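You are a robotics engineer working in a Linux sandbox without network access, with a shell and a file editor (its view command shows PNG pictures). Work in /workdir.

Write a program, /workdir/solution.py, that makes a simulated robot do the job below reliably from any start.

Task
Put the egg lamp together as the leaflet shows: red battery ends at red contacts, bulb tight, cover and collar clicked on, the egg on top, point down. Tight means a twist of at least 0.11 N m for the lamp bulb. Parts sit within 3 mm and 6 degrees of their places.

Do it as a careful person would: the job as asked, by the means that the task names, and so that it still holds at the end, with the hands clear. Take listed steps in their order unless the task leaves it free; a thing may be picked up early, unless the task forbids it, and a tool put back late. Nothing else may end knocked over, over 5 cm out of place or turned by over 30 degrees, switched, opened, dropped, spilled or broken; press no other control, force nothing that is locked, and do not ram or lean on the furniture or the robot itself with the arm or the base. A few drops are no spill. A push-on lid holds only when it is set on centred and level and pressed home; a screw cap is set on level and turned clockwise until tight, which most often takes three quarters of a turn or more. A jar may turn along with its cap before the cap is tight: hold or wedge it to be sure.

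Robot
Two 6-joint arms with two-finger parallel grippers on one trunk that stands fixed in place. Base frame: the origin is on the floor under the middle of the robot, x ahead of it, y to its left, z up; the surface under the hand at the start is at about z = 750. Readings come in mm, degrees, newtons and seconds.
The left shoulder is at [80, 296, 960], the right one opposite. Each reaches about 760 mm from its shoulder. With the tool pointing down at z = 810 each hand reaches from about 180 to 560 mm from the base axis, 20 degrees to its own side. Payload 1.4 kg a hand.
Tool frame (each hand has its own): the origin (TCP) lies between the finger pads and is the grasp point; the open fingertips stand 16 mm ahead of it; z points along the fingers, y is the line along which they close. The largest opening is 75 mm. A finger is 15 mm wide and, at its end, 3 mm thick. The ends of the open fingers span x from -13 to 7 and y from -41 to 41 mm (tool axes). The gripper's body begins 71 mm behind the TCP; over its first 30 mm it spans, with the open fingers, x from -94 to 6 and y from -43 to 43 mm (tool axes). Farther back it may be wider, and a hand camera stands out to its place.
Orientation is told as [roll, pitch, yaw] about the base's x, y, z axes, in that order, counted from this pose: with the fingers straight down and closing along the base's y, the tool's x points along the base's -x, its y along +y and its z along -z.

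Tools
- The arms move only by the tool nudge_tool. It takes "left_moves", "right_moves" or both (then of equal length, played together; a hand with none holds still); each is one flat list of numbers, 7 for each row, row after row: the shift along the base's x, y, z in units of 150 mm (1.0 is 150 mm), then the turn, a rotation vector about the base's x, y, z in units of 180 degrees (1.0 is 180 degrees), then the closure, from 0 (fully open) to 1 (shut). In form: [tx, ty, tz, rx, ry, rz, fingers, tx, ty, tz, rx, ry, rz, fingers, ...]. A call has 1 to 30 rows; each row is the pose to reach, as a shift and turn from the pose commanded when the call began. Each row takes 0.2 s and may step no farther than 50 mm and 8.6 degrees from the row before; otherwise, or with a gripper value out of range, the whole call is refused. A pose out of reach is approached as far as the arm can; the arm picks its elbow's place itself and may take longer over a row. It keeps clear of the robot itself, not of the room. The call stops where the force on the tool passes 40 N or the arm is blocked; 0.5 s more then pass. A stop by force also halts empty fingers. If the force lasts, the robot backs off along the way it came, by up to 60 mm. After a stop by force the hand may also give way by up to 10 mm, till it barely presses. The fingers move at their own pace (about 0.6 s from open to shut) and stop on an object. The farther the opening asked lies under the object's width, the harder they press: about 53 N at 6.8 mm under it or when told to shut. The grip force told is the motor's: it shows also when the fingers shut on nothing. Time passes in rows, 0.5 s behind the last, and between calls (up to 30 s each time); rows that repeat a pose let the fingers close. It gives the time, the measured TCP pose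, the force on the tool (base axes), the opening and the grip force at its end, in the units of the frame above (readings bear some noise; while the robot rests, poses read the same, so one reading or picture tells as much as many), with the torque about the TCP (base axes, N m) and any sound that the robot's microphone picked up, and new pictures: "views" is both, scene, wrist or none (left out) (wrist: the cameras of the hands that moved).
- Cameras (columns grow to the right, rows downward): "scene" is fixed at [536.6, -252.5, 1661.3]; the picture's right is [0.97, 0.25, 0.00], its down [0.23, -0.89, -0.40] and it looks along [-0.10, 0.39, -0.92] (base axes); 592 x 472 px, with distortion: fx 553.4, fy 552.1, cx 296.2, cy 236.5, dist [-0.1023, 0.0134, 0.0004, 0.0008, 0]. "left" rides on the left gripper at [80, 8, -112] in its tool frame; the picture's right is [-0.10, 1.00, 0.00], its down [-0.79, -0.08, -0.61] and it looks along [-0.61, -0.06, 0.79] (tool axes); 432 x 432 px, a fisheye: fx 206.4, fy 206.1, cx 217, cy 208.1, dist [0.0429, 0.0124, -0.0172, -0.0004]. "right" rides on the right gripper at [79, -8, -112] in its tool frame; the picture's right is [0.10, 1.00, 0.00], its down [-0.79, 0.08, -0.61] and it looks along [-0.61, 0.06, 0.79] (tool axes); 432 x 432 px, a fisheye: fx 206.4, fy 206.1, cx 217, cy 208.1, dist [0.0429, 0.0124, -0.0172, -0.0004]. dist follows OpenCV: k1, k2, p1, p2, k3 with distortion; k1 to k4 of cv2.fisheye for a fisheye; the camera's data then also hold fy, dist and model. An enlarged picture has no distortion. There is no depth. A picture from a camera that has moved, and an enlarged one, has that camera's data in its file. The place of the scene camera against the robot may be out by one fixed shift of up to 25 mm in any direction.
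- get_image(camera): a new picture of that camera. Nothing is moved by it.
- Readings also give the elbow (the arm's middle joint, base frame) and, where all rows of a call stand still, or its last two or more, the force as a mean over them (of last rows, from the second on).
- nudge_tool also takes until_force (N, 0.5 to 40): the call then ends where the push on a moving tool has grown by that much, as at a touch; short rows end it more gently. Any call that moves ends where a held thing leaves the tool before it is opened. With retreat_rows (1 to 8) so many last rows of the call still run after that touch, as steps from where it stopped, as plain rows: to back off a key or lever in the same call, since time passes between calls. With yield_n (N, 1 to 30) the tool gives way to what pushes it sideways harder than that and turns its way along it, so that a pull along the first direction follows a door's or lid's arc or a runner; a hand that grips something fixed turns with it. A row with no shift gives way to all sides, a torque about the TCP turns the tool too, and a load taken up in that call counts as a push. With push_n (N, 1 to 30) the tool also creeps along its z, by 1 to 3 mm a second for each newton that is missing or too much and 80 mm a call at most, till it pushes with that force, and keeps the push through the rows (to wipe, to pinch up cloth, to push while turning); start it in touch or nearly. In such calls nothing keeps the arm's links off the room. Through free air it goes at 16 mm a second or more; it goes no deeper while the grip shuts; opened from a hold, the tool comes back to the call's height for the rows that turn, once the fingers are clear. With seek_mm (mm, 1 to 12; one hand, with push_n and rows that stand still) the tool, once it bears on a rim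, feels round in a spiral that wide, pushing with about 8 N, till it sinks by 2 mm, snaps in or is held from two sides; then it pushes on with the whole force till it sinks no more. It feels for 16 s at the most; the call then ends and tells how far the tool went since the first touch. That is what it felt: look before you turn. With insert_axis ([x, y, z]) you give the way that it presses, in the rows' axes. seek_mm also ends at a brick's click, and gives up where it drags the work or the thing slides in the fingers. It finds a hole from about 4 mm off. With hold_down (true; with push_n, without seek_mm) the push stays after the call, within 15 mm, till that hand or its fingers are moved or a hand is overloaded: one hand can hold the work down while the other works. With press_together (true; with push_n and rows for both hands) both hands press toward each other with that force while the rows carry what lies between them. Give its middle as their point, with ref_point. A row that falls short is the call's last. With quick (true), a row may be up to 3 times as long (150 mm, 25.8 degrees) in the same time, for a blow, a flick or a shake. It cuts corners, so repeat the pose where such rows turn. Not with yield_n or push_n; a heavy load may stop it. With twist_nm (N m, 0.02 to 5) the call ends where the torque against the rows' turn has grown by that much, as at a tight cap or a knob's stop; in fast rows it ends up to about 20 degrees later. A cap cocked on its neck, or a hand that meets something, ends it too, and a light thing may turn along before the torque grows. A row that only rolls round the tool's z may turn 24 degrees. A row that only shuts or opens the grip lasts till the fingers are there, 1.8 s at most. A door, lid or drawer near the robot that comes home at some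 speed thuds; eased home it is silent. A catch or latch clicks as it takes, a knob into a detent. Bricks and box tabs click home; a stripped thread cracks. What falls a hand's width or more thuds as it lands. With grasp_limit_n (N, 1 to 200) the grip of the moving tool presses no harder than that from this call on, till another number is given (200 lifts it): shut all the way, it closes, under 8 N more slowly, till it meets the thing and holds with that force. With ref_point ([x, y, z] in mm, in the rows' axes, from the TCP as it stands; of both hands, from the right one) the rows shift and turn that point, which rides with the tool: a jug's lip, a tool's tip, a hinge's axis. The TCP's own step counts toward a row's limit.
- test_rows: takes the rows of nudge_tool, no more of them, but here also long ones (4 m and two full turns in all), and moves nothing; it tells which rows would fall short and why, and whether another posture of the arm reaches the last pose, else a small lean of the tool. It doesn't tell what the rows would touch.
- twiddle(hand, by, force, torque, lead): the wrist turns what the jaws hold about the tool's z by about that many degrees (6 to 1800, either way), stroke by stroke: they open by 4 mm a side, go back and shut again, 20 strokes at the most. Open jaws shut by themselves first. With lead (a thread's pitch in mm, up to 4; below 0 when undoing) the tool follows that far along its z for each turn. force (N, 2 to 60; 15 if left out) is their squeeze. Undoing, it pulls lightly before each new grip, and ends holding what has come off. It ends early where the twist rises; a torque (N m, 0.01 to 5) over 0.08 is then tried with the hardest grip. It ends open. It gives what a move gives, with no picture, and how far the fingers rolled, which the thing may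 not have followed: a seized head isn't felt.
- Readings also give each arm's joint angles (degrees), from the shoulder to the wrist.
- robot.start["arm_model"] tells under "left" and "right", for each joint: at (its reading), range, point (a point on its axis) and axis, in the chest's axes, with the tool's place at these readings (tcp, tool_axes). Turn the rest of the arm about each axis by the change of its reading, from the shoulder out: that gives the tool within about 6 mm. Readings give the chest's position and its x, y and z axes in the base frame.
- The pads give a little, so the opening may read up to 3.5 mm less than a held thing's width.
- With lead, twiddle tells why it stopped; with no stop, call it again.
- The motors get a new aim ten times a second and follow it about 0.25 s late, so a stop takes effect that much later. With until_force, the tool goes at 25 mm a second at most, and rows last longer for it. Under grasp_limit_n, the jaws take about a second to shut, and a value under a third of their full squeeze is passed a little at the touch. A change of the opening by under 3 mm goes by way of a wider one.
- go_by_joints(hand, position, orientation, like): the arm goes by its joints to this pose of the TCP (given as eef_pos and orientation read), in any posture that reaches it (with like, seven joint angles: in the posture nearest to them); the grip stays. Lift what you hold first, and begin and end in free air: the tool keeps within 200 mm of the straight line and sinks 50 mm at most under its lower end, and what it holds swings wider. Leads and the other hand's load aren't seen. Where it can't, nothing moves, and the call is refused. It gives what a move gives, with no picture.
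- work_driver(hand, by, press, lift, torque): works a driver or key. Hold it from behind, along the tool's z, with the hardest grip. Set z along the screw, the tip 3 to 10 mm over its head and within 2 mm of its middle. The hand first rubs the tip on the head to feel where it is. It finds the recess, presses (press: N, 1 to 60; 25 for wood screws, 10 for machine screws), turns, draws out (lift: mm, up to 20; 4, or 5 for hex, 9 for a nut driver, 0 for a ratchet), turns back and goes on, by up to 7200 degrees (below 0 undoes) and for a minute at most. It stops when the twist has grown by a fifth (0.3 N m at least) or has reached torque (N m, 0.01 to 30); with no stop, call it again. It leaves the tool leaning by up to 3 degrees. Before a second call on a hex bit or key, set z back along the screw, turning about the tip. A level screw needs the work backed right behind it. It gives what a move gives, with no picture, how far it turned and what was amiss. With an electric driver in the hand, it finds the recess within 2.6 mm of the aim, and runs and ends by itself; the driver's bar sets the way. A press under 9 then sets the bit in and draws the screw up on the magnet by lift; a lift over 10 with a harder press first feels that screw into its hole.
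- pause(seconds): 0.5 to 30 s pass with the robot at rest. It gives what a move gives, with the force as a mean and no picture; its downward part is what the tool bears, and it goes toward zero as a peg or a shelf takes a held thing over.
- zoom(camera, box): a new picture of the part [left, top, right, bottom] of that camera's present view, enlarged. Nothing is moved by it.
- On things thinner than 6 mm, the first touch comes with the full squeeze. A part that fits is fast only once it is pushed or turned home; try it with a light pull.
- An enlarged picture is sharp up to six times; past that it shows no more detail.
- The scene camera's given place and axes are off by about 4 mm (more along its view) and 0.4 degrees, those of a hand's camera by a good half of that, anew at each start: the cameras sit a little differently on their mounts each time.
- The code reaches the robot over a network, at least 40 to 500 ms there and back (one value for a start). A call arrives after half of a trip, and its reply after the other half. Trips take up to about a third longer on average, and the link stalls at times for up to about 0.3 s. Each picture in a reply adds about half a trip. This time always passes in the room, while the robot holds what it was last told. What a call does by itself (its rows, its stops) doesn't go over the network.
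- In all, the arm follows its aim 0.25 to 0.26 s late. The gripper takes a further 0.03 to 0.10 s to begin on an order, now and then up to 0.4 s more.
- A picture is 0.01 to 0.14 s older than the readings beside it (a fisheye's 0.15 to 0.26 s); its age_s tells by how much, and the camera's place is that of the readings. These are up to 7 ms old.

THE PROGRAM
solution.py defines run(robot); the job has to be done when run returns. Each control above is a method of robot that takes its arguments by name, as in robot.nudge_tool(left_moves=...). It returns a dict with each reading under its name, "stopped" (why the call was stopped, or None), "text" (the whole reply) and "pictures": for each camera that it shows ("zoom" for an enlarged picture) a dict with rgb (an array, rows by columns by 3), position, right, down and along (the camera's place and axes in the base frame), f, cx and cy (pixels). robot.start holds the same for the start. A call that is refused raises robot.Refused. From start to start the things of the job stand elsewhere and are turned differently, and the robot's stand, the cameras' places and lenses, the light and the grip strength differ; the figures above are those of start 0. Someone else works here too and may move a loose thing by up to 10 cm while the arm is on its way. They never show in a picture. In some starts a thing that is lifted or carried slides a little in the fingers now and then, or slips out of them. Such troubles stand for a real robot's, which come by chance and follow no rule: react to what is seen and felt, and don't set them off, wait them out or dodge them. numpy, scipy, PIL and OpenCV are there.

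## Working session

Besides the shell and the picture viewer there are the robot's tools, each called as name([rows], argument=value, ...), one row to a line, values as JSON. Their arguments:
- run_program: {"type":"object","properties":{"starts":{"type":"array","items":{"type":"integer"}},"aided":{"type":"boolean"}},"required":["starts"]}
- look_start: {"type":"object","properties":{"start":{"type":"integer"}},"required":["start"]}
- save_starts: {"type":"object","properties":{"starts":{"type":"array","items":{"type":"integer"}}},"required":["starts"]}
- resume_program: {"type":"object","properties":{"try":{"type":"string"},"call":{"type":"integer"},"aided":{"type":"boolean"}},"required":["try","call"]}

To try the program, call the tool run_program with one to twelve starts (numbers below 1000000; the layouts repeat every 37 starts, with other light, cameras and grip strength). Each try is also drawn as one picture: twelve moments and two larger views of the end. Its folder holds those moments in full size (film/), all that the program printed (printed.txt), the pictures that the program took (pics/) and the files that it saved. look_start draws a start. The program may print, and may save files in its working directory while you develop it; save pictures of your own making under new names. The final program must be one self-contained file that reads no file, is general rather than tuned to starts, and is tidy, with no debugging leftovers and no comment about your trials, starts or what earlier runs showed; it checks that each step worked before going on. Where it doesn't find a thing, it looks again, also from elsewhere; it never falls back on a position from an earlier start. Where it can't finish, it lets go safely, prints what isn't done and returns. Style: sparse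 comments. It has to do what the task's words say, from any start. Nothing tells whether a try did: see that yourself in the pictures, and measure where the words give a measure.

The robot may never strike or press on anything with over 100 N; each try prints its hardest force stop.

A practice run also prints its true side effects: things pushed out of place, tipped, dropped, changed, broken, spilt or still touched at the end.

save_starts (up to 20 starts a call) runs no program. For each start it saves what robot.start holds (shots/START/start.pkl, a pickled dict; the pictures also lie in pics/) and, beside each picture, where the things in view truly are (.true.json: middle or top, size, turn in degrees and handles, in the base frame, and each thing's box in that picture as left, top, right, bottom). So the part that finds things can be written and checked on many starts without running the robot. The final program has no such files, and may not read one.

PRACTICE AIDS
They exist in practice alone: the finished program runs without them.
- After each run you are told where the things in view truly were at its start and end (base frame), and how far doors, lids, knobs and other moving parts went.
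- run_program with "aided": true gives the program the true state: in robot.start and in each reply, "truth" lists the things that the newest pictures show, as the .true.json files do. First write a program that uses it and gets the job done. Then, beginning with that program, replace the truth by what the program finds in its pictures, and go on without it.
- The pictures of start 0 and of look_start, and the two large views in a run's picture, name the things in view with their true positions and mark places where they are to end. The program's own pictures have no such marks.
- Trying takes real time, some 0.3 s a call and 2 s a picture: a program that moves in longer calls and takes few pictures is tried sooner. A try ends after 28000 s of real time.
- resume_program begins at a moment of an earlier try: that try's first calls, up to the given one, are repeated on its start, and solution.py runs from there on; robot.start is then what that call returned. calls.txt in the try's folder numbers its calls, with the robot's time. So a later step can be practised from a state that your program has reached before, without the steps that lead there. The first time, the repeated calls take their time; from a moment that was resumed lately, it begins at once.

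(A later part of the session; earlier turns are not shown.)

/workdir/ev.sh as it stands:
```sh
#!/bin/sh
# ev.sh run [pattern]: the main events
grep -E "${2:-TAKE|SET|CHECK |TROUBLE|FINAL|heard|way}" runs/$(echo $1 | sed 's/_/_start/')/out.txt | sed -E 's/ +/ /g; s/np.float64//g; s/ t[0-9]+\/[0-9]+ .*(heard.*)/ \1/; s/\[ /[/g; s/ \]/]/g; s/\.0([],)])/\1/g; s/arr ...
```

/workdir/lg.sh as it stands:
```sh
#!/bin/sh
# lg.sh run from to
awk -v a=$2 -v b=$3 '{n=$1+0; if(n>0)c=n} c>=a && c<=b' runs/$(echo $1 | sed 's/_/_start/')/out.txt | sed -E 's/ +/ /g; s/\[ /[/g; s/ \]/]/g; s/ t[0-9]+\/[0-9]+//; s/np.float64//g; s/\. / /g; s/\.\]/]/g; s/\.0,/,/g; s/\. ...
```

run_program(starts=[0,2,3,5,7,12,13,14,1,4,6,8], aided=true)

```text
start 0: the program ran to its end; ended at 758 s after 333 calls; force stops 0; side effects: none; picture: runs/012_start0/film.png
truly, at the start (base frame, mm): egg lamp base middle [619.0, -14.0, 774.0], turned 12.0 degrees; battery middle [261.0, 97.0, 774.0], turned -43.0 degrees; battery middle [302.0, 141.0, 774.0], turned -43.0 degrees; lamp chimney middle [482.0, 169.0, 797.0], turned 32.0 degrees; lens middle [406.0, 205.0, 769.0], turned -117.0 degrees; white duck egg middle [365.0, -34.0, 789.0], turned 70.0 degrees; battery cover middle [325.0, 260.0, 781.0], turned -49.0 degrees; lamp bulb middle [355.0, 58.0, 784.0], turned 56.0 degrees; rubber collar middle [455.0, 70.0, 769.0], turned -43.0 degrees; lamp parts board middle [400.0, 128.0, 765.0], turned -43.0 degrees; egg lamp leaflet middle [723.0, 276.0, 883.0], turned -48.0 degrees
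truly, at the end (base frame, mm): egg lamp base middle [481.0, -155.0, 774.0], turned 114.0 degrees; battery middle [518.0, -184.0, 793.0], turned 114.0 degrees; battery middle [477.0, -203.0, 793.0], turned -66.0 degrees; lamp chimney middle [464.0, -116.0, 817.0], turned -7.0 degrees; lens middle [464.0, -116.0, 856.0], turned -150.0 degrees; white duck egg middle [464.0, -117.0, 897.0], turned 47.0 degrees; battery cover middle [498.0, -194.0, 804.0], turned -66.0 degrees; lamp bulb middle [464.0, -117.0, 808.0], turned -149.0 degrees; rubber collar middle [464.0, -116.0, 868.0], turned -46.0 degrees; wide aluminium pot middle [116.0, 804.0, 838.0], turned -45.0 degrees; lamp parts board middle [400.0, 128.0, 765.0], turned -43.0 degrees
truly, parts that move: kitchen scale tare button slides from 0 (shut) to 2 (open) mm: -0 at the start, -0 to -0 on the way, -0 at the end; timer dial turns from 0 (shut) to 355 (open) degrees: 0 at the start, 0 to 0 on the way, 0 at the end

start 2: the program ran to its end; ended at 557 s after 196 calls; force stops 0; side effects: none; picture: runs/012_start2/film.png
truly, at the start (base frame, mm): egg lamp base middle [540.0, -84.0, 774.0], turned 56.0 degrees; battery middle [269.0, 98.0, 774.0], turned -44.0 degrees; battery middle [311.0, 141.0, 774.0], turned -44.0 degrees; lamp chimney middle [405.0, 287.0, 797.0], turned -91.0 degrees; lens middle [458.0, 163.0, 769.0], turned 112.0 degrees; white duck egg middle [383.0, -56.0, 789.0], turned 161.0 degrees; battery cover middle [319.0, 224.0, 783.0], turned -129.0 degrees; lamp bulb middle [372.0, 28.0, 784.0], turned 149.0 degrees; rubber collar middle [471.0, 48.0, 769.0], turned 115.0 degrees; lamp parts board middle [408.0, 127.0, 765.0], turned -44.0 degrees
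truly, at the end (base frame, mm): egg lamp base middle [498.0, -141.0, 774.0], turned 115.0 degrees; battery middle [496.0, -190.0, 793.0], turned -65.0 degrees; battery middle [536.0, -169.0, 793.0], turned 116.0 degrees; lamp chimney middle [405.0, 287.0, 797.0], turned -91.0 degrees; lens middle [458.0, 163.0, 769.0], turned 112.0 degrees; white duck egg middle [383.0, -56.0, 789.0], turned 161.0 degrees; battery cover middle [319.0, 224.0, 783.0], turned -129.0 degrees; lamp bulb middle [384.0, 89.0, 784.0], turned -163.0 degrees; rubber collar middle [471.0, 48.0, 769.0], turned 115.0 degrees; lamp parts board middle [408.0, 127.0, 765.0], turned -44.0 degrees; egg lamp leaflet middle [706.0, 301.0, 883.0], turned -29.0 degrees
truly, parts that move: kitchen scale tare button slides from 0 (shut) to 2 (open) mm: -0 at the start, -0 to -0 on the way, -0 at the end; timer dial turns from 0 (shut) to 355 (open) degrees: 0 at the start, 0 to 0 on the way, 0 at the end
FAILED row 1 steps farther than a row can; nothing moved
<run_path>.Trouble: row 1 steps farther than a row can; nothing moved

start 3: the program ran to its end; ended at 858 s after 341 calls; force stops 0; side effects: none; picture: runs/012_start3/film.png
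truly, at the start (base frame, mm): egg lamp base middle [658.0, -38.0, 774.0], turned -144.0 degrees; battery middle [282.0, 160.0, 774.0], turned -58.0 degrees; battery middle [333.0, 191.0, 774.0], turned -58.0 degrees; lamp chimney middle [553.0, 169.0, 797.0], turned 127.0 degrees; lens middle [392.0, 135.0, 769.0], turned -22.0 degrees; white duck egg middle [387.0, -72.0, 772.0], turned 67.0 degrees; battery cover middle [400.0, 258.0, 784.0], turned -81.0 degrees; lamp bulb middle [289.0, 87.0, 784.0], turned 103.0 degrees; rubber collar middle [462.0, 83.0, 769.0], turned -58.0 degrees; lamp parts board middle [424.0, 154.0, 765.0], turned -58.0 degrees; egg lamp leaflet middle [722.0, 320.0, 883.0], turned -45.0 degrees
truly, at the end (base frame, mm): egg lamp base middle [487.0, -105.0, 774.0], turned 137.0 degrees; battery middle [532.0, -116.0, 793.0], turned 137.0 degrees; battery middle [504.0, -150.0, 793.0], turned -42.0 degrees; lamp chimney middle [456.0, -76.0, 817.0], turned 103.0 degrees; lens middle [456.0, -76.0, 856.0], turned -36.0 degrees; white duck egg middle [456.0, -76.0, 897.0], turned -167.0 degrees; battery cover middle [518.0, -133.0, 804.0], turned -43.0 degrees; lamp bulb middle [456.0, -76.0, 808.0], turned -102.0 degrees; rubber collar middle [456.0, -76.0, 868.0], turned -88.0 degrees; lamp parts board middle [424.0, 154.0, 765.0], turned -58.0 degrees; wide aluminium pot middle [151.0, 840.0, 838.0], turned -45.0 degrees; speckled boiled egg middle [254.0, 885.0, 860.0], turned 127.0 degrees
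truly, parts that move: timer dial turns from 0 (shut) to 355 (open) degrees: 0 at the start, 0 to 0 on the way, 0 at the end; kitchen scale tare button slides from 0 (shut) to 2 (open) mm: -0 at the start, -0 to -0 on the way, -0 at the end

start 5: the program ran to its end; ended at 451 s after 150 calls; force stops 0; side effects: none; picture: runs/012_start5/film.png
truly, at the start (base frame, mm): egg lamp base middle [652.0, -78.0, 774.0], turned 128.0 degrees; battery middle [314.0, 67.0, 774.0], turned -34.0 degrees; battery middle [347.0, 117.0, 774.0], turned -34.0 degrees; lamp chimney middle [508.0, 169.0, 797.0], turned 62.0 degrees; lens middle [451.0, 101.0, 769.0], turned 143.0 degrees; white duck egg middle [434.0, -78.0, 781.0], turned 107.0 degrees; battery cover middle [343.0, 226.0, 782.0], turned -91.0 degrees; lamp bulb middle [412.0, 39.0, 784.0], turned 38.0 degrees; rubber collar middle [550.0, 69.0, 769.0], turned -31.0 degrees; lamp parts board middle [446.0, 120.0, 765.0], turned -34.0 degrees
truly, at the end (base frame, mm): egg lamp base middle [550.0, -167.0, 774.0], turned 135.0 degrees; battery middle [595.0, -180.0, 793.0], turned 136.0 degrees; battery middle [564.0, -211.0, 793.0], turned -45.0 degrees; lamp chimney middle [508.0, 169.0, 797.0], turned 61.0 degrees; lens middle [451.0, 101.0, 769.0], turned 143.0 degrees; white duck egg middle [434.0, -78.0, 781.0], turned 107.0 degrees; battery cover middle [580.0, -197.0, 804.0], turned 135.0 degrees; lamp bulb middle [423.0, -31.0, 772.0], turned 19.0 degrees; rubber collar middle [550.0, 69.0, 769.0], turned -31.0 degrees; boiled egg middle [201.0, 689.0, 851.0], turned -171.0 degrees; boiled egg middle [155.0, 692.0, 860.0], turned -56.0 degrees; boiled egg middle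 [181.0, 728.0, 857.0], turned -151.0 degrees; boiled egg middle [140.0, 746.0, 850.0], turned -52.0 degrees; boiled egg middle [61.0, 710.0, 848.0], turned 171.0 degrees; boiled egg middle [178.0, 770.0, 848.0], turned 10.0 degrees; partly peeled egg middle [230.0, 807.0, 884.0], turned 32.0 degrees
truly, parts that move: timer dial turns from 0 (shut) to 355 (open) degrees: 0 at the start, 0 to 0 on the way, 0 at the end; kitchen scale tare button slides from 0 (shut) to 2 (open) mm: -0 at the start, -0 to -0 on the way, -0 at the end
FAILED no hand can bring the bulb to its place

start 7: the program ran to its end; ended at 755 s after 330 calls; force stops 0; side effects: none; picture: runs/012_start7/film.png
truly, at the start (base frame, mm): egg lamp base middle [653.0, -72.0, 774.0], turned -102.0 degrees; battery middle [257.0, 42.0, 774.0], turned -47.0 degrees; battery middle [301.0, 83.0, 774.0], turned -47.0 degrees; lamp chimney middle [530.0, 84.0, 797.0], turned -33.0 degrees; lens middle [361.0, 38.0, 769.0], turned 60.0 degrees; white duck egg middle [378.0, -63.0, 790.0], turned -47.0 degrees; battery cover middle [374.0, 251.0, 781.0], turned 20.0 degrees; lamp bulb middle [323.0, -36.0, 784.0], turned -35.0 degrees; rubber collar middle [448.0, 1.0, 769.0], turned -47.0 degrees; lamp parts board middle [397.0, 63.0, 765.0], turned -47.0 degrees; egg lamp leaflet middle [732.0, 234.0, 883.0], turned -54.0 degrees
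truly, at the end (base frame, mm): egg lamp base middle [508.0, -154.0, 774.0], turned -144.0 degrees; battery middle [529.0, -113.0, 793.0], turned -143.0 degrees; battery middle [555.0, -148.0, 793.0], turned 36.0 degrees; lamp chimney middle [474.0, -178.0, 817.0], turned -89.0 degrees; lens middle [474.0, -179.0, 856.0], turned 21.0 degrees; white duck egg middle [475.0, -178.0, 897.0], turned -62.0 degrees; battery cover middle [542.0, -129.0, 804.0], turned 36.0 degrees; lamp bulb middle [474.0, -179.0, 808.0], turned 114.0 degrees; rubber collar middle [474.0, -178.0, 868.0], turned -48.0 degrees; boiled egg middle [165.0, 654.0, 851.0], turned -171.0 degrees; boiled egg middle [189.0, 703.0, 857.0], turned 115.0 degrees; boiled egg middle [146.0, 692.0, 857.0], turned -151.0 degrees; partly peeled egg middle [194.0, 772.0, 884.0], turned 32.0 degrees; wide aluminium pot middle [151.0, 769.0, 838.0], turned -45.0 degrees; speckled boiled egg middle [254.0, 815.0, 860.0], turned 127.0 degrees
truly, parts that move: timer dial turns from 0 (shut) to 355 (open) degrees: 0 at the start, 0 to 0 on the way, 0 at the end; kitchen scale tare button slides from 0 (shut) to 2 (open) mm: -0 at the start, -0 to -0 on the way, -0 at the end

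start 12: the program ran to its end; ended at 983 s after 386 calls; force stops 0; side effects: none; picture: runs/012_start12/film.png
truly, at the start (base frame, mm): egg lamp base middle [708.0, -8.0, 774.0], turned 34.0 degrees; battery middle [356.0, 108.0, 774.0], turned -45.0 degrees; battery middle [398.0, 150.0, 774.0], turned -45.0 degrees; lamp chimney middle [583.0, 147.0, 797.0], turned -50.0 degrees; lens middle [484.0, 117.0, 769.0], turned -45.0 degrees; white duck egg middle [525.0, 1.0, 789.0], turned -124.0 degrees; battery cover middle [346.0, 309.0, 776.0], turned 124.0 degrees; lamp bulb middle [438.0, 67.0, 784.0], turned -10.0 degrees; rubber collar middle [548.0, 74.0, 769.0], turned -45.0 degrees; lamp parts board middle [495.0, 134.0, 765.0], turned -45.0 degrees
truly, at the end (base frame, mm): egg lamp base middle [557.0, -126.0, 774.0], turned 129.0 degrees; lamp chimney middle [531.0, -94.0, 817.0], turned -84.0 degrees; white duck egg middle [531.0, -94.0, 897.0], turned -143.0 degrees; battery cover middle [583.0, -159.0, 804.0], turned 129.0 degrees; rubber collar middle [531.0, -94.0, 868.0], turned -42.0 degrees; boiled egg middle [236.0, 725.0, 851.0], turned -171.0 degrees; boiled egg middle [290.0, 742.0, 847.0], turned 60.0 degrees; boiled egg middle [217.0, 763.0, 857.0], turned -151.0 degrees; boiled egg middle [260.0, 774.0, 857.0], turned 115.0 degrees; boiled egg middle [176.0, 782.0, 850.0], turned -52.0 degrees; boiled egg middle [307.0, 794.0, 853.0], turned 164.0 degrees; boiled egg middle [214.0, 805.0, 848.0], turned 10.0 degrees; boiled egg middle [260.0, 820.0, 848.0], turned 141.0 degrees; boiled egg middle [139.0, 812.0, 850.0], turned 30.0 degrees; partly peeled egg middle [265.0, 843.0, 884.0], turned 32.0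 degrees; boiled egg middle [334.0, 833.0, 850.0], turned -144.0 degrees
truly, parts that move: kitchen scale tare button slides from 0 (shut) to 2 (open) mm: -0 at the start, -0 to -0 on the way, -0 at the end; timer dial turns from 0 (shut) to 355 (open) degrees: 0 at the start, 0 to 0 on the way, 0 at the end

start 13: the program ran to its end; ended at 785 s after 317 calls; force stops 0; side effects: none; picture: runs/012_start13/film.png
truly, at the start (base frame, mm): egg lamp base middle [598.0, 13.0, 774.0], turned 164.0 degrees; battery middle [290.0, 204.0, 774.0], turned -44.0 degrees; battery middle [331.0, 248.0, 774.0], turned -44.0 degrees; lamp chimney middle [580.0, 253.0, 797.0], turned -1.0 degrees; lens middle [375.0, 378.0, 766.0], turned 166.0 degrees; white duck egg middle [418.0, 107.0, 790.0], turned -44.0 degrees; battery cover middle [472.0, 317.0, 784.0], turned 37.0 degrees; lamp bulb middle [356.0, 151.0, 784.0], turned -44.0 degrees; rubber collar middle [483.0, 176.0, 769.0], turned -44.0 degrees; lamp parts board middle [429.0, 234.0, 765.0], turned -44.0 degrees
truly, at the end (base frame, mm): egg lamp base middle [483.0, -40.0, 774.0], turned 141.0 degrees; battery middle [529.0, -48.0, 793.0], turned 141.0 degrees; battery middle [502.0, -83.0, 793.0], turned -39.0 degrees; lamp chimney middle [450.0, -14.0, 817.0], turned -37.0 degrees; lens middle [450.0, -13.0, 856.0], turned 19.0 degrees; white duck egg middle [450.0, -13.0, 897.0], turned -67.0 degrees; battery cover middle [516.0, -66.0, 804.0], turned -38.0 degrees; lamp bulb middle [450.0, -14.0, 808.0], turned 122.0 degrees; rubber collar middle [450.0, -14.0, 868.0], turned -55.0 degrees; lamp parts board middle [429.0, 235.0, 765.0], turned -44.0 degrees
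truly, parts that move: kitchen scale tare button slides from 0 (shut) to 2 (open) mm: -0 at the start, -0 to -0 on the way, -0 at the end; timer dial turns from 0 (shut) to 355 (open) degrees: 0 at the start, 0 to 0 on the way, 0 at the end

start 14: the program ran to its end; ended at 819 s after 349 calls; force stops 0; side effects: none; picture: runs/012_start14/film.png
truly, at the start (base frame, mm): egg lamp base middle [646.0, -102.0, 774.0], turned -160.0 degrees; battery middle [320.0, 72.0, 774.0], turned -45.0 degrees; battery middle [363.0, 115.0, 774.0], turned -45.0 degrees; lamp chimney middle [554.0, 101.0, 797.0], turned 131.0 degrees; lens middle [283.0, 181.0, 761.0], turned -76.0 degrees; white duck egg middle [550.0, -186.0, 772.0], turned 100.0 degrees; battery cover middle [491.0, 179.0, 784.0], turned -68.0 degrees; lamp bulb middle [367.0, -39.0, 776.0], turned 144.0 degrees; rubber collar middle [472.0, 38.0, 769.0], turned -110.0 degrees; lamp parts board middle [460.0, 99.0, 765.0], turned -45.0 degrees
truly, at the end (base frame, mm): egg lamp base middle [531.0, -158.0, 774.0], turned 142.0 degrees; battery middle [577.0, -165.0, 793.0], turned 142.0 degrees; battery middle [549.0, -201.0, 793.0], turned -38.0 degrees; lamp chimney middle [499.0, -132.0, 817.0], turned 93.0 degrees; lens middle [498.0, -133.0, 856.0], turned -114.0 degrees; white duck egg middle [499.0, -132.0, 897.0], turned 81.0 degrees; battery cover middle [564.0, -184.0, 804.0], turned 142.0 degrees; lamp bulb middle [498.0, -132.0, 808.0], turned -148.0 degrees; rubber collar middle [499.0, -132.0, 868.0], turned -109.0 degrees; boiled egg middle [255.0, 706.0, 847.0], turned 60.0 degrees; boiled egg middle [225.0, 738.0, 857.0], turned 115.0 degrees; boiled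 egg middle [61.0, 710.0, 848.0], turned 171.0 degrees; partly peeled egg middle [230.0, 807.0, 884.0], turned 32.0 degrees; wide aluminium pot middle [186.0, 804.0, 838.0], turned -45.0 degrees; speckled boiled egg middle [290.0, 850.0, 860.0], turned 127.0 degrees
truly, parts that move: kitchen scale tare button slides from 0 (shut) to 2 (open) mm: -0 at the start, -0 to -0 on the way, -0 at the end; timer dial turns from 0 (shut) to 355 (open) degrees: 0 at the start, 0 to 0 on the way, 0 at the end

start 1: the program ran to its end; ended at 824 s after 340 calls; force stops 0; side effects: none; picture: runs/012_start1/film.png
truly, at the start (base frame, mm): egg lamp base middle [642.0, -62.0, 774.0], turned -142.0 degrees; battery middle [262.0, 91.0, 774.0], turned -46.0 degrees; battery middle [305.0, 133.0, 774.0], turned -46.0 degrees; lamp chimney middle [471.0, 209.0, 797.0], turned -40.0 degrees; lens middle [390.0, 56.0, 769.0], turned 121.0 degrees; white duck egg middle [352.0, -34.0, 789.0], turned 100.0 degrees; battery cover middle [396.0, 268.0, 784.0], turned -156.0 degrees; lamp bulb middle [326.0, 35.0, 784.0], turned -46.0 degrees; rubber collar middle [502.0, 114.0, 769.0], turned 169.0 degrees; lamp parts board middle [402.0, 116.0, 765.0], turned -46.0 degrees; egg lamp leaflet middle [689.0, 287.0, 883.0], turned -41.0 degrees
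truly, at the end (base frame, mm): egg lamp base middle [485.0, -120.0, 774.0], turned -139.0 degrees; lamp chimney middle [454.0, -147.0, 817.0], turned -92.0 degrees; lens middle [455.0, -147.0, 856.0], turned 98.0 degrees; white duck egg middle [454.0, -147.0, 897.0], turned 78.0 degrees; battery cover middle [517.0, -93.0, 804.0], turned -139.0 degrees; lamp bulb middle [454.0, -148.0, 808.0], turned 15.0 degrees; rubber collar middle [454.0, -147.0, 868.0], turned 98.0 degrees; partly peeled egg middle [158.0, 807.0, 884.0], turned 32.0 degrees; boiled egg middle [185.0, 817.0, 848.0], turned 152.0 degrees; wide aluminium pot middle [115.0, 805.0, 838.0], turned -45.0 degrees; boiled egg middle [32.0, 777.0, 850.0], turned 30.0 degrees; speckled boiled egg middle [218.0, 850.0, 860.0], turned 127.0 degrees; lamp parts board middle [402.0, 116.0, 765.0], turned -46.0 degrees
truly, parts that move: timer dial turns from 0 (shut) to 355 (open) degrees: 0 at the start, 0 to 0 on the way, 0 at the end; kitchen scale tare button slides from 0 (shut) to 2 (open) mm: -0 at the start, -0 to -0 on the way, -0 at the end

start 4: the program ran to its end; ended at 812 s after 337 calls; force stops 0; side effects: none; picture: runs/012_start4/film.png
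truly, at the start (base frame, mm): egg lamp base middle [642.0, -97.0, 774.0], turned 29.0 degrees; battery middle [283.0, 84.0, 774.0], turned -44.0 degrees; battery middle [325.0, 128.0, 774.0], turned -44.0 degrees; lamp chimney middle [508.0, 136.0, 797.0], turned 54.0 degrees; lens middle [471.0, 223.0, 769.0], turned -74.0 degrees; white duck egg middle [390.0, -56.0, 789.0], turned 32.0 degrees; battery cover middle [387.0, 289.0, 782.0], turned 15.0 degrees; lamp bulb middle [317.0, 18.0, 784.0], turned -152.0 degrees; rubber collar middle [495.0, 25.0, 769.0], turned -69.0 degrees; lamp parts board middle [422.0, 114.0, 765.0], turned -44.0 degrees
truly, at the end (base frame, mm): egg lamp base middle [501.0, -153.0, 774.0], turned 123.0 degrees; lamp chimney middle [479.0, -118.0, 817.0], turned 24.0 degrees; lens middle [479.0, -118.0, 856.0], turned -146.0 degrees; white duck egg middle [479.0, -118.0, 897.0], turned 6.0 degrees; battery cover middle [524.0, -188.0, 804.0], turned -57.0 degrees; rubber collar middle [479.0, -118.0, 868.0], turned -53.0 degrees; boiled egg middle [255.0, 706.0, 847.0], turned 60.0 degrees; boiled egg middle [155.0, 692.0, 860.0], turned -56.0 degrees; boiled egg middle [61.0, 710.0, 848.0], turned 171.0 degrees; wide aluminium pot middle [186.0, 805.0, 838.0], turned -45.0 degrees; lamp parts board middle [422.0, 114.0, 765.0], turned -44.0 degrees
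truly, parts that move: kitchen scale tare button slides from 0 (shut) to 2 (open) mm: -0 at the start, -0 to -0 on the way, -0 at the end; timer dial turns from 0 (shut) to 355 (open) degrees: 0 at the start, 0 to 0 on the way, 0 at the end

start 6: the program ran to its end; ended at 754 s after 325 calls; force stops 0; side effects: none; picture: runs/012_start6/film.png
truly, at the start (base frame, mm): egg lamp base middle [634.0, -54.0, 774.0], turned 34.0 degrees; battery middle [269.0, 80.0, 774.0], turned -43.0 degrees; battery middle [310.0, 124.0, 774.0], turned -43.0 degrees; lamp chimney middle [438.0, 120.0, 797.0], turned 76.0 degrees; lens middle [482.0, 210.0, 769.0], turned 100.0 degrees; white duck egg middle [426.0, -44.0, 789.0], turned 87.0 degrees; battery cover middle [341.0, 237.0, 783.0], turned 83.0 degrees; lamp bulb middle [366.0, 34.0, 784.0], turned -23.0 degrees; rubber collar middle [490.0, 44.0, 769.0], turned 73.0 degrees; lamp parts board middle [408.0, 111.0, 765.0], turned -43.0 degrees; egg lamp leaflet middle [707.0, 273.0, 883.0], turned -44.0 degrees
truly, at the end (base frame, mm): egg lamp base middle [477.0, -148.0, 774.0], turned 123.0 degrees; battery middle [518.0, -171.0, 793.0], turned 123.0 degrees; battery middle [482.0, -196.0, 793.0], turned -58.0 degrees; lamp chimney middle [455.0, -113.0, 817.0], turned 49.0 degrees; lens middle [455.0, -114.0, 856.0], turned 13.0 degrees; white duck egg middle [455.0, -113.0, 897.0], turned 67.0 degrees; battery cover middle [500.0, -184.0, 804.0], turned -57.0 degrees; lamp bulb middle [455.0, -113.0, 807.0], turned 123.0 degrees; rubber collar middle [455.0, -113.0, 868.0], turned 54.0 degrees; wide aluminium pot middle [116.0, 804.0, 838.0], turned -45.0 degrees; lamp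 parts board middle [408.0, 111.0, 765.0], turned -43.0 degrees
truly, parts that move: timer dial turns from 0 (shut) to 355 (open) degrees: 0 at the start, 0 to 0 on the way, 0 at the end; kitchen scale tare button slides from 0 (shut) to 2 (open) mm: -0 at the start, -0 to -0 on the way, -0 at the end

start 8: the program ran to its end; ended at 1002 s after 458 calls; force stops 0; side effects: none; picture: runs/012_start8/film.png
truly, at the start (base frame, mm): egg lamp base middle [695.0, -25.0, 774.0], turned -19.0 degrees; battery middle [299.0, 57.0, 774.0], turned -43.0 degrees; battery middle [340.0, 101.0, 774.0], turned -43.0 degrees; lamp chimney middle [520.0, 123.0, 797.0], turned -102.0 degrees; lens middle [427.0, 71.0, 769.0], turned -43.0 degrees; white duck egg middle [431.0, -80.0, 789.0], turned -43.0 degrees; battery cover middle [385.0, 185.0, 784.0], turned -98.0 degrees; lamp bulb middle [342.0, -11.0, 784.0], turned -163.0 degrees; rubber collar middle [493.0, 31.0, 769.0], turned -43.0 degrees; lamp parts board middle [437.0, 89.0, 765.0], turned -43.0 degrees; egg lamp leaflet middle [746.0, 255.0, 883.0], turned -49.0 degrees
truly, at the end (base frame, mm): egg lamp base middle [537.0, -175.0, 774.0], turned -46.0 degrees; lamp chimney middle [565.0, -206.0, 817.0], turned -140.0 degrees; lens middle [565.0, -206.0, 856.0], turned -73.0 degrees; white duck egg middle [565.0, -206.0, 897.0], turned -54.0 degrees; battery cover middle [508.0, -145.0, 804.0], turned 134.0 degrees; lamp bulb middle [566.0, -205.0, 808.0], turned -29.0 degrees; rubber collar middle [565.0, -206.0, 868.0], turned -67.0 degrees; wide aluminium pot middle [186.0, 805.0, 838.0], turned -45.0 degrees
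truly, parts that move: kitchen scale tare button slides from 0 (shut) to 2 (open) mm: -0 at the start, -0 to -0 on the way, -0 at the end; timer dial turns from 0 (shut) to 355 (open) degrees: 0 at the start, 0 to 0 on the way, 0 at the end
```

```bash
cd /workdir && cp -r src tmp/src_012 && for s in 0 1 3 4 6 7 8 12 13 14; do echo "== $s"; ./ev.sh 012_$s 'TROUBLE|REFIND|FAILED|FINAL egg|END|thud|pop|crack' 150; done; echo; ./ev.sh 012_2 | tail -25
```

```text
== 0
 160 TROUBLE the bulb does not sit right
FINAL egg [([41.6, 0.1, 147], 1, -67)]
END 333 1999
== 1
 45 TROUBLE stopped in row 8 (right hand): the held thing left the tool; the commanded pose is now the measured one
 50 REFIND battery nofit |err [1.2 0.3 47.2] tilt 90.8 true [304, 132, 799] t12 y-47.0
 228 TROUBLE stopped in row 14 (left hand): the held thing left the tool; the commanded pose is now the measured one
 233 REFIND chimney nofit |err [-98.4 -96.7 11.7] tilt 0.1 true [470, 210, 820] t0 y-40.0
FINAL egg [([41.1, 0, 147], 1, -143)]
END 340 2157
== 3
FINAL egg [([42.4, -0.1, 147], 0, 56)]
END 341 2061
== 4
 26 TROUBLE the base is not to be found
 29 REFIND base nofit |err [92.8 -25.3 0.5] tilt 0.0 true [547, -71, 774] t0 y28.0
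 286 TROUBLE stopped in row 8 (right hand): the held thing left the tool; the commanded pose is now the measured one
 291 REFIND collar nofit |err [5.8 4.8 107.4] tilt 0.1 true [493, 24, 783] t0 y-68.0
FINAL egg [([41.3, -0.6, 147], 0, -117)]
END 337 1942
== 6
FINAL egg [([41.3, -0.6, 147], 1, -56)]
END 325 1895
== 7
 60 TROUBLE the fingers do not get round the battery
 66 TROUBLE the fingers do not get round the battery
 96 TROUBLE the battery does not go into its place
FINAL egg [([40.8, 0, 147], 1, 82)]
END 330 1985
== 8
 26 TROUBLE the base is not to be found
 28 REFIND base nofit |err [45.3 59.2 0.5] tilt 0.0 true [649, -85, 774] t0 y-41.0
 85 TROUBLE stopped in row 10 (right hand): the held thing left the tool; the commanded pose is now the measured one
 90 REFIND battery nofit |err [11.1 -5.2 64.] tilt 91.2 true [299, 57, 799] t11 y-43.0
 269 TROUBLE stopped in row 13 (left hand): the held thing left the tool; the commanded pose is now the measured one
 275 REFIND chimney nofit |err [-83.4 15.4 14.] tilt 0.1 true [520, 125, 820] t0 y-102.0
 398 TROUBLE stopped in row 10 (right hand): the held thing left the tool; the commanded pose is now the measured one
 403 REFIND egg nofit |err [1.2 -0.4 118.9] tilt 1.5 true [428, -40, 808] t2 y-74.0
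FINAL egg [([41.7, -1.4, 147], 1, -8)]
END 458 2390
== 12
 45 TROUBLE the base is not to be found
 47 REFIND base nofit |err [28.8 76. 0.5] tilt 0.0 true [679, -81, 774] t0 y29.0
FINAL egg [([41.2, 0.1, 147], 1, 88)]
END 386 2261
== 13
 64 TROUBLE the battery does not sit right
 250 TROUBLE the lens has moved
FINAL egg [([42.6, -0.2, 147], 1, 152)]
END 317 1769
== 14
FINAL egg [([41.2, -0.8, 147], 0, -61)]
END 349 2107

 way 5.2 (([484.9, -139.5]), 55, 130)
 way 6.1 (([494.9, -159.5]), 55, 130)
 27 TAKE base right 47 cost 0.8 lean 25 tilt 25 65
 way 4.3 (([484.7, -139.7]), 115, 130)
 40 TAKE battery right 26 cost 1.0 lean 100 tilt 10 44
 55 SET battery at [-42.7 21.8 42.3] want [-42. 22. 43.]
 58 CHECK battery [-43. 22.2 42.6] [-57.3 -0.4 -0.8] TRUE [([-43.6, 22.5, 43], 11, -180)]
 60 TAKE battery right 26 cost 1.4 lean 70 tilt 20 44
 76 SET battery at [-42.2 -21.4 42.3] want [-42. -22. 43.]
 79 CHECK battery [-42.1 -22. 41.9] [57.3 0.1 -1.1] TRUE [([-43.6, 22.5, 43], 11, -180), ([-41.4, -22.6, 43], 11, 1)]
 100 TROUBLE the bulb is not to be found
 120 TROUBLE the bulb is not to be found
 141 TROUBLE the bulb is not to be found
 155 TROUBLE the bulb is not to be found
 170 TROUBLE the bulb is not to be found
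 188 TROUBLE the bulb is not to be found
 188 TROUBLE row 1 steps farther than a row can; nothing moved
 188 TROUBLE row 1 steps farther than a row can; nothing moved
 188 TROUBLE row 1 steps farther than a row can; nothing moved
 188 TROUBLE row 1 steps farther than a row can; nothing moved
 188 TROUBLE row 1 steps farther than a row can; nothing moved
 188 TROUBLE row 1 steps farther than a row can; nothing moved
```

```bash
cd /workdir && ./ev.sh 012_5 'TAKE|SET|TROUBLE|REFIND|search|stock|way' 170
```

```text
 3 search base 0.7920389662133152 [0.79] d[1.7 0.8 0.4 -0. 0. -0.6] |err [0.6 1.8 0.5] tilt 0.0 true [652, -78, 774] t0 y128.0
 24 search scale 0.9339482791402562 [0.93] d[2.6 -2. 0.6 -0.1 -0.1 -0.2] 
 24 search collar 0.7982637619061063 [0.8] d[-0.9 -1.5 0.3 0.2 1.4 -11.3] |err [0.3 0. 0.3] tilt 1.4 true [550, 69, 769] t0 y-31.0
 24 search battery 0.7003135827077807 [0.7, 0.69] d[2.1 1.3 1.2 -0.1 -0.2 5.7] |err [1.1 -0.2 0.2] tilt 89.8 true [347, 117, 774] t11 y-34.0
 24 search battery 0.6923205318429293 [0.69, 0.44, 0.36] d[0.4 -0.1 1. 0. 0. 5.5] |err [0.7 0.3 0.] tilt 90.0 true [314, 67, 774] t11 y-34.0
 24 search lens 0.7238436017261016 [0.72] d[1.3 0.7 0.8 -0.5 0.1 9.1] |err [0.4 -0.3 0.8] tilt 0.5 true [451, 101, 769] t0 y143.0
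 24 search cover 0.7538329596931685 [0.75] d[3.2 -3.3 7.2 -2.6 -4.7 -1.3] |err [0.7 0.3 1.2] tilt 5.4 true [343, 226, 782] t6 y-91.0
 24 search chimney 0.7572973879794721 [0.76] d[-1.7 -0.9 -1.4 -0.5 0.2 -1.7] |err [1. 0.4 -1.4] tilt 0.6 true [508, 169, 797] t0 y62.0
 24 search egg 0.6283796286826951 [0.76, 0.75, 0.66] d[8.7 -3. -16.5 0.9 13.5 -7.1] |err [0.8 0.4 0.7] tilt 2.6 true [434, -78, 781] t0 y107.0
 24 search bulb 0.7879897632092393 [0.79] d[-2. -0.6 0.9 0.3 -0.4 6.8] |err [0.4 0.2 1.4] tilt 0.6 true [412, 39, 784] t0 y38.0
 27 search battery 0.6835116011941447 [0.68, 0.25, 0.22] d[-0.3 -0.1 0.6 0.1 0.2 5.5] |err [0.4 0.2 -0.4] tilt 90.3 true [314, 67, 774] t11 y-34.0
 30 search egg 0.9672508843019074 [0.97, 0.6, 0.49] d[1.8 -1.3 -0.8 0.1 0.3 -0.2] |err [-2.4 -1. -0.1] tilt 0.3 true [434, -78, 781] t0 y107.0
 way 7.9 (([523.6, -150.5]), 127, 127)
 way 9.0 (([533.6, -170.5]), 127, 127)
 30 TAKE base right 47 cost 3.4 lean 35 tilt 35 65
 40 search base 0.7686173869388128 [0.77] d[-2.3 2. 0.8 -0.2 -0. -1.6] |err [2.6 -1.5 0.5] tilt 0.0 true [550, -167, 774] t0 y135.0
 way 6.8 (([517.5, -157.2]), 134, 134)
 way 7.9 (([527.5, -167.2]), 134, 134)
 42 stock [0.77, 0.69, 0.74, 0.73, 0.81, 0.81, 0.89, 0.56, 0.74]
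 42 TAKE battery right 26 cost 1.8 lean 110 tilt 20 44
 57 SET battery at [-41.3 22.2 42.7] want [-42. 22. 43.]
 63 TROUBLE the battery does not sit right
 66 TAKE battery right 26 cost 1.0 lean 110 tilt 23 44
 81 SET battery at [-41.7 21.7 42.9] want [-42. 22. 43.]
 86 REFIND bulb [0.89, 0.81, 0.81] d[0.4 1.3 0.8 0.3 -0.5 -0.] |err [-10.6 70.2 13.4] tilt 0.6 true [423, -31, 772] t72 y19.0
 90 search bulb 0.7341343439884406 [0.74, 0.73, 0.58] d[4.8 -3.4 -14. 0.2 -0.7 0.1] |err [2.5 -1.2 -2.1] tilt 79.3 true [423, -31, 772] t72 y19.0
 90 stock []
 90 TAKE battery right 26 cost 1.0 lean 70 tilt 20 44
 107 SET battery at [-42.6 -21.8 42.] want [-42. -22. 43.]
 112 stock [0.71, 0.69, 0.81, 0.82, 0.89, 0.51, 0.8]
 112 TAKE cover right 40.6 cost 2.5 lean 40 tilt 38 59
 129 SET cover at [-41.4 0.3 54.4] want [-42. 0. 54.5]
 135 stock [0.83, 0.7, 0.81, 0.89, 0.51, 0.8]
 135 TROUBLE no hand can bring the bulb to its place
 137 TROUBLE no hand can bring the bulb to its place
 139 TROUBLE no hand can bring the bulb to its place
 141 TROUBLE no hand can bring the bulb to its place
 143 TROUBLE no hand can bring the bulb to its place
 145 TROUBLE no hand can bring the bulb to its place
```

```bash
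cd /workdir && cat track.py; python3 track.py 012_5 "bulb"; python3 track.py 012_2 "bulb"; ./lg.sh 012_5 56 92 230
```

```text
"""track.py run name: true places of a thing whenever they change"""
import sys,pickle
f=open('runs/'+sys.argv[1].replace('_','_start')+'/log.pkl','rb');last={};i=0
while 1:
    try:n,kw,r=pickle.load(f)
    except EOFError:break
    for name in sys.argv[2:]:
        t=[([int(c) for c in t['centre']],int(t['yaw']),t['tilt']) for t in r.get('truth') or [] if t['name'].endswith(name)]
        if t and r['pictures'] and t!=last.get(name):print(i,name,*t,end='; ');last[name]=t
    i+=1
print()
0 bulb ([412, 39, 784], 38, 0); 44 bulb ([423, -31, 772], 19, 72); 
0 bulb ([372, 28, 784], 149, 0); 62 bulb ([384, 89, 784], -163, 157); 
56 r 4 at [552.6 -197.2 820.7] q [11 55 61 53 104 55] lag [-0.2 0.8 1.9 0.3 0.3 -0.2] F [-0.2, -1, 0.1] w 24.9 26.3 
57 r 6 at [552.2 -197.7 803.6] q [11 56 63 50 105 55] lag [-0.6 0.3 1.8 0.2 0.3 -0.4] F [-1, -0.4, 2.1] w 24.9 26.1 
 57 SET battery at [-41.3 22.2 42.7] want [-42 22 43]
58 r 3 at [552.3 -198.3 804.1] q [11 55 63 49 105 55] lag [0.1 -0.6 0.5 0.1 -0.2 -0] F [2.1, 0.2, 2.1] w 24.9 26.1 
59 r 1 at [552.2 -198.4 803.9] q [11 55 63 49 104 55] lag [0 -0.7 0.3 0.1 -0.1 -0] F [1, -0.3, 0.6] w 43.9 0.1 
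60 r 7 at [544.2 -190 831.7] q [12 52 63 54 105 56] lag [0.2 -0.6 -2 0.1 0.1 0.3] F [0.1, 0.5, -0.8] w 43.9 0.1 
 61 sight right base True [0.78, 0.78, 0.78] d[-0.7 0.6 0.3 0.2 0.3 -0.1] |err [-0.8 0.3 0.5] tilt 0.0 true [550, -167, 774] t0 y135.0
 61 sight right battery True [0.71, 0.71, 0.71] d[-4.5 5.9 2.4 -2.7 -2.8 -0] |err [-4.9 4.1 2.6] tilt 86.3 true [564, -211, 793] t11 y-45.0
 61 CHECK battery [-34.5 21.6 45.6] [-57.2 0.4 3.7] TRUE [([-41, 21.2, 43], 11, -180.0)]
62 r 13 at [546.3 -190.8 912.8] q [10 45 58 56 86 0] lag [-1.3 -0.1 -2.2 0 0.2 -0.2] F [2.4, 0.3, 0] w 43.9 0.1 
 63 sight right base True [0.75, 0.75, 0.47] d[1.7 -2.9 -1.2 -0.2 0 -0.1] |err [1.4 -2.3 0.5] tilt 0.0 true [550, -167, 774] t0 y135.0
 63 sight right battery True [0.65, 0.64, 0.64] d[1.9 -3.8 0.1 0.3 0.1 -0.6] |err [-1.6 -1.2 2.7] tilt 86.6 true [564, -211, 793] t11 y-45.0
 63 CHECK battery [-38.6 22.9 45.7] [-57.2 1 3.4] TRUE [([-41, 21.2, 43], 11, -180.0)]
 63 TROUBLE the battery does not sit right
64 r 3 at [545 -189.8 912.7] q [10 45 58 56 86 0] lag [-0.8 -0.4 0.1 -0 0.2 -0.1] F [0.9, 0.1, -0.3] w 43.9 0.0 
 66 TAKE battery right 26 cost 1.0 lean 110 tilt 23 44
67 r 13 at [541.9 -189.6 837] q [13 50 65 52 106 57] lag [-1.4 0.5 0.8 0.4 0.4 0.4] F [-1, -0.1, 0.4] w 43.9 0.0 
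 68 sight right battery True [0.81, 0.8, 0.48] d[1.5 1.8 -3.5 2.5 2.7 1] |err [-0.5 0.3 -0.5] tilt 90.3 true [564, -211, 793] t11 y-45.0
69 r 10 at [554 -199.7 803.9] q [11 57 61 51 104 55] lag [-0.4 -1 2 -0.5 -0.2 -0.5] F [-0.9, -0.1, -0.2] w 43.9 0.0 
 70 sight right battery True [0.79, 0.77, 0.46] d[-0.8 -2.3 -0.1 1 1.2 0.1] |err [-1.1 -1.6 -0.6] tilt 91.8 true [564, -211, 793] t11 y-45.0
71 r 1 at [555 -200.8 803.2] q [10 58 59 53 102 55] lag [1 0 1.4 -0.4 -0.4 -0.3] F [-1.8, -0.1, 1.1] w 43.9 0.1 
72 r 1 at [553.7 -200.3 802.4] q [10 57 59 53 102 54] lag [-0.3 0.5 0.6 0.1 -0.1 -0.1] F [-1.2, -0.4, 0.9] w 24.9 30.5 {'grasp_limit_n': 30} 
73 r 6 at [553.9 -200.4 829.2] q [10 56 55 58 102 54] lag [-0 0.5 -2.6 -0.1 0 -0] F [0.6, 0.7, -1.2] w 24.9 30.4 
 74 load True [0.72, 0.43, 0.4] d[0.7 -0.6 1.9 -0.1 -0.3 -0.4] in hand [-0.8 0 9.7] [-53.7 -0.1 19.9] |err [-0.9 -0.6 0.9] tilt 92.1 true [564, -211, 819] t11 y-45.0
75 r 3 at [555 -202.2 832.6] q [10 55 56 57 103 54] lag [-1.1 -0.2 -3.2 0.1 0.4 0.1] F [3.4, 0.8, -0.7] w 24.9 30.2 
 76 load True [0.84] d[0.8 -1.2 -1.3 0.1 0.1 0] in hand [-1.7 -0.2 11.4] [-53.7 -0.1 20] |err [-0.3 0.2 0.2] tilt 90.6 true [565, -215, 822] t12 y-45.0
 76 sight right base True [0.85, 0.67, 0.67] d[-1.6 1.7 -0.9 -0.2 -0.1 0.2] |err [-0.3 -0.1 0.5] tilt 0.0 true [550, -167, 774] t0 y135.0
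77 r 2 at [551.6 -198.3 827] q [11 55 58 56 103 55] lag [-2.5 0.7 -3 0.3 0.7 0.1] F [2.2, 0.4, -0.4] w 24.9 30.4 
 78 load True [0.86] d[0.2 -0.1 -0.2 0.1 0.1 -0.2] in hand [-1.8 -0.2 11.6] [-53.7 -0.3 20.1] |err [-0.5 -0.1 0.3] tilt 90.9 true [562, -211, 816] t12 y-45.0
 78 sight right base True [0.85, 0.85, 0.85] d[-0.1 0.3 -0.1 -0 -0 -0] |err [-0.3 0.2 0.5] tilt 0.0 true [550, -167, 774] t0 y135.0
79 r 1 at [551.7 -197.8 825.6] q [11 55 59 55 103 55] lag [-2.1 0.8 -2.5 0.3 0.5 0] F [2.3, 1.2, 0.1] w 24.9 30.6 
80 r 4 at [553.5 -198.4 819.5] q [11 55 60 53 103 55] lag [-0.3 0.2 1.4 0.4 0.1 -0.1] F [-0.7, 0.6, 0] w 24.9 30.1 
81 r 6 at [553.7 -198.2 803.2] q [11 56 62 50 104 55] lag [-0.1 0.4 1.9 0.1 -0.2 -0.1] F [-0.1, -0.1, 2.8] w 24.9 30.5 
 81 SET battery at [-41.7 21.7 42.9] want [-42 22 43]
82 r 1 at [553.6 -198.5 802.8] q [11 56 62 50 104 55] lag [-0.2 0.1 1.5 0.1 -0.2 -0.1] F [0, -0.2, 0.6] w 43.7 0.1 
83 r 7 at [546 -190.1 830.5] q [12 53 62 54 104 55] lag [0.5 0.3 -1.6 0.3 -0.2 0.3] F [2, 0.5, -0.1] w 43.7 0.1 
 84 sight right base True [0.81, 0.81, 0.8] d[0.7 -0.5 -0.3 -0.2 -0.2 -0.1] |err [0.3 -0.2 0.5] tilt 0.0 true [550, -167, 774] t0 y135.0
 84 sight right battery True [0.72, 0.68, 0.68] d[-1.4 1.7 0.5 1.8 1.5 -0.8] |err [-0.7 0.6 0.4] tilt 92.3 true [564, -211, 793] t11 y-45.0
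 84 CHECK battery [-39.5 21.5 43.5] [-57.2 0.9 -2.3] TRUE [([-41, 21.2, 43], 11, -180.0)]
CHECKPOINT battery 84
85 r 21 at [265.9 -432.2 983] q [-25 -3 108 70 90 -50] lag [0.7 -0.5 0.3 -0.2 -0.1 -0.2] F [1.9, -0.3, 0.1] w 43.7 0.1 
 86 REFIND bulb [0.89, 0.81, 0.81] d[0.4 1.3 0.8 0.3 -0.5 -0] |err [-10.6 70.2 13.4] tilt 0.6 true [423, -31, 772] t72 y19.0
87 l 21 at [395.8 34.3 915.8] q [41 46 56 76 90 -23] lag [0.2 0.3 0.7 -0.4 -0.2 -0.4] F [-1.7, 1.2, -0.7] w 75.3 0.1 
89 l 14 at [416.6 49 915.8] q [32 49 50 78 90 29] lag [0.2 0.5 0.7 0.2 -0.3 -0.5] F [0.2, -0.1, 0.4] w 75.3 0.0 
 90 search bulb 0.7341343439884406 [0.74, 0.73, 0.58] d[4.8 -3.4 -14 0.2 -0.7 0.1] |err [2.5 -1.2 -2.1] tilt 79.3 true [423, -31, 772] t72 y19.0
 90 stock []
 90 TAKE battery right 26 cost 1.0 lean 70 tilt 20 44
91 l 20 at [255.5 473.3 980.7] q [-30 -3 108 70 90 -49] lag [-0.3 -1.5 -0 -0 0.3 0.2] F [0.7, 1.1, 0.7] w 75.3 0.1 
92 r 24 at [323.1 67.6 815.4] q [50 47 76 59 67 -95] lag [0.8 -1.2 0.6 -0.4 -0.1 -0.3] F [-1.1, -1.7, -0.5] w 43.7 0.0 
```

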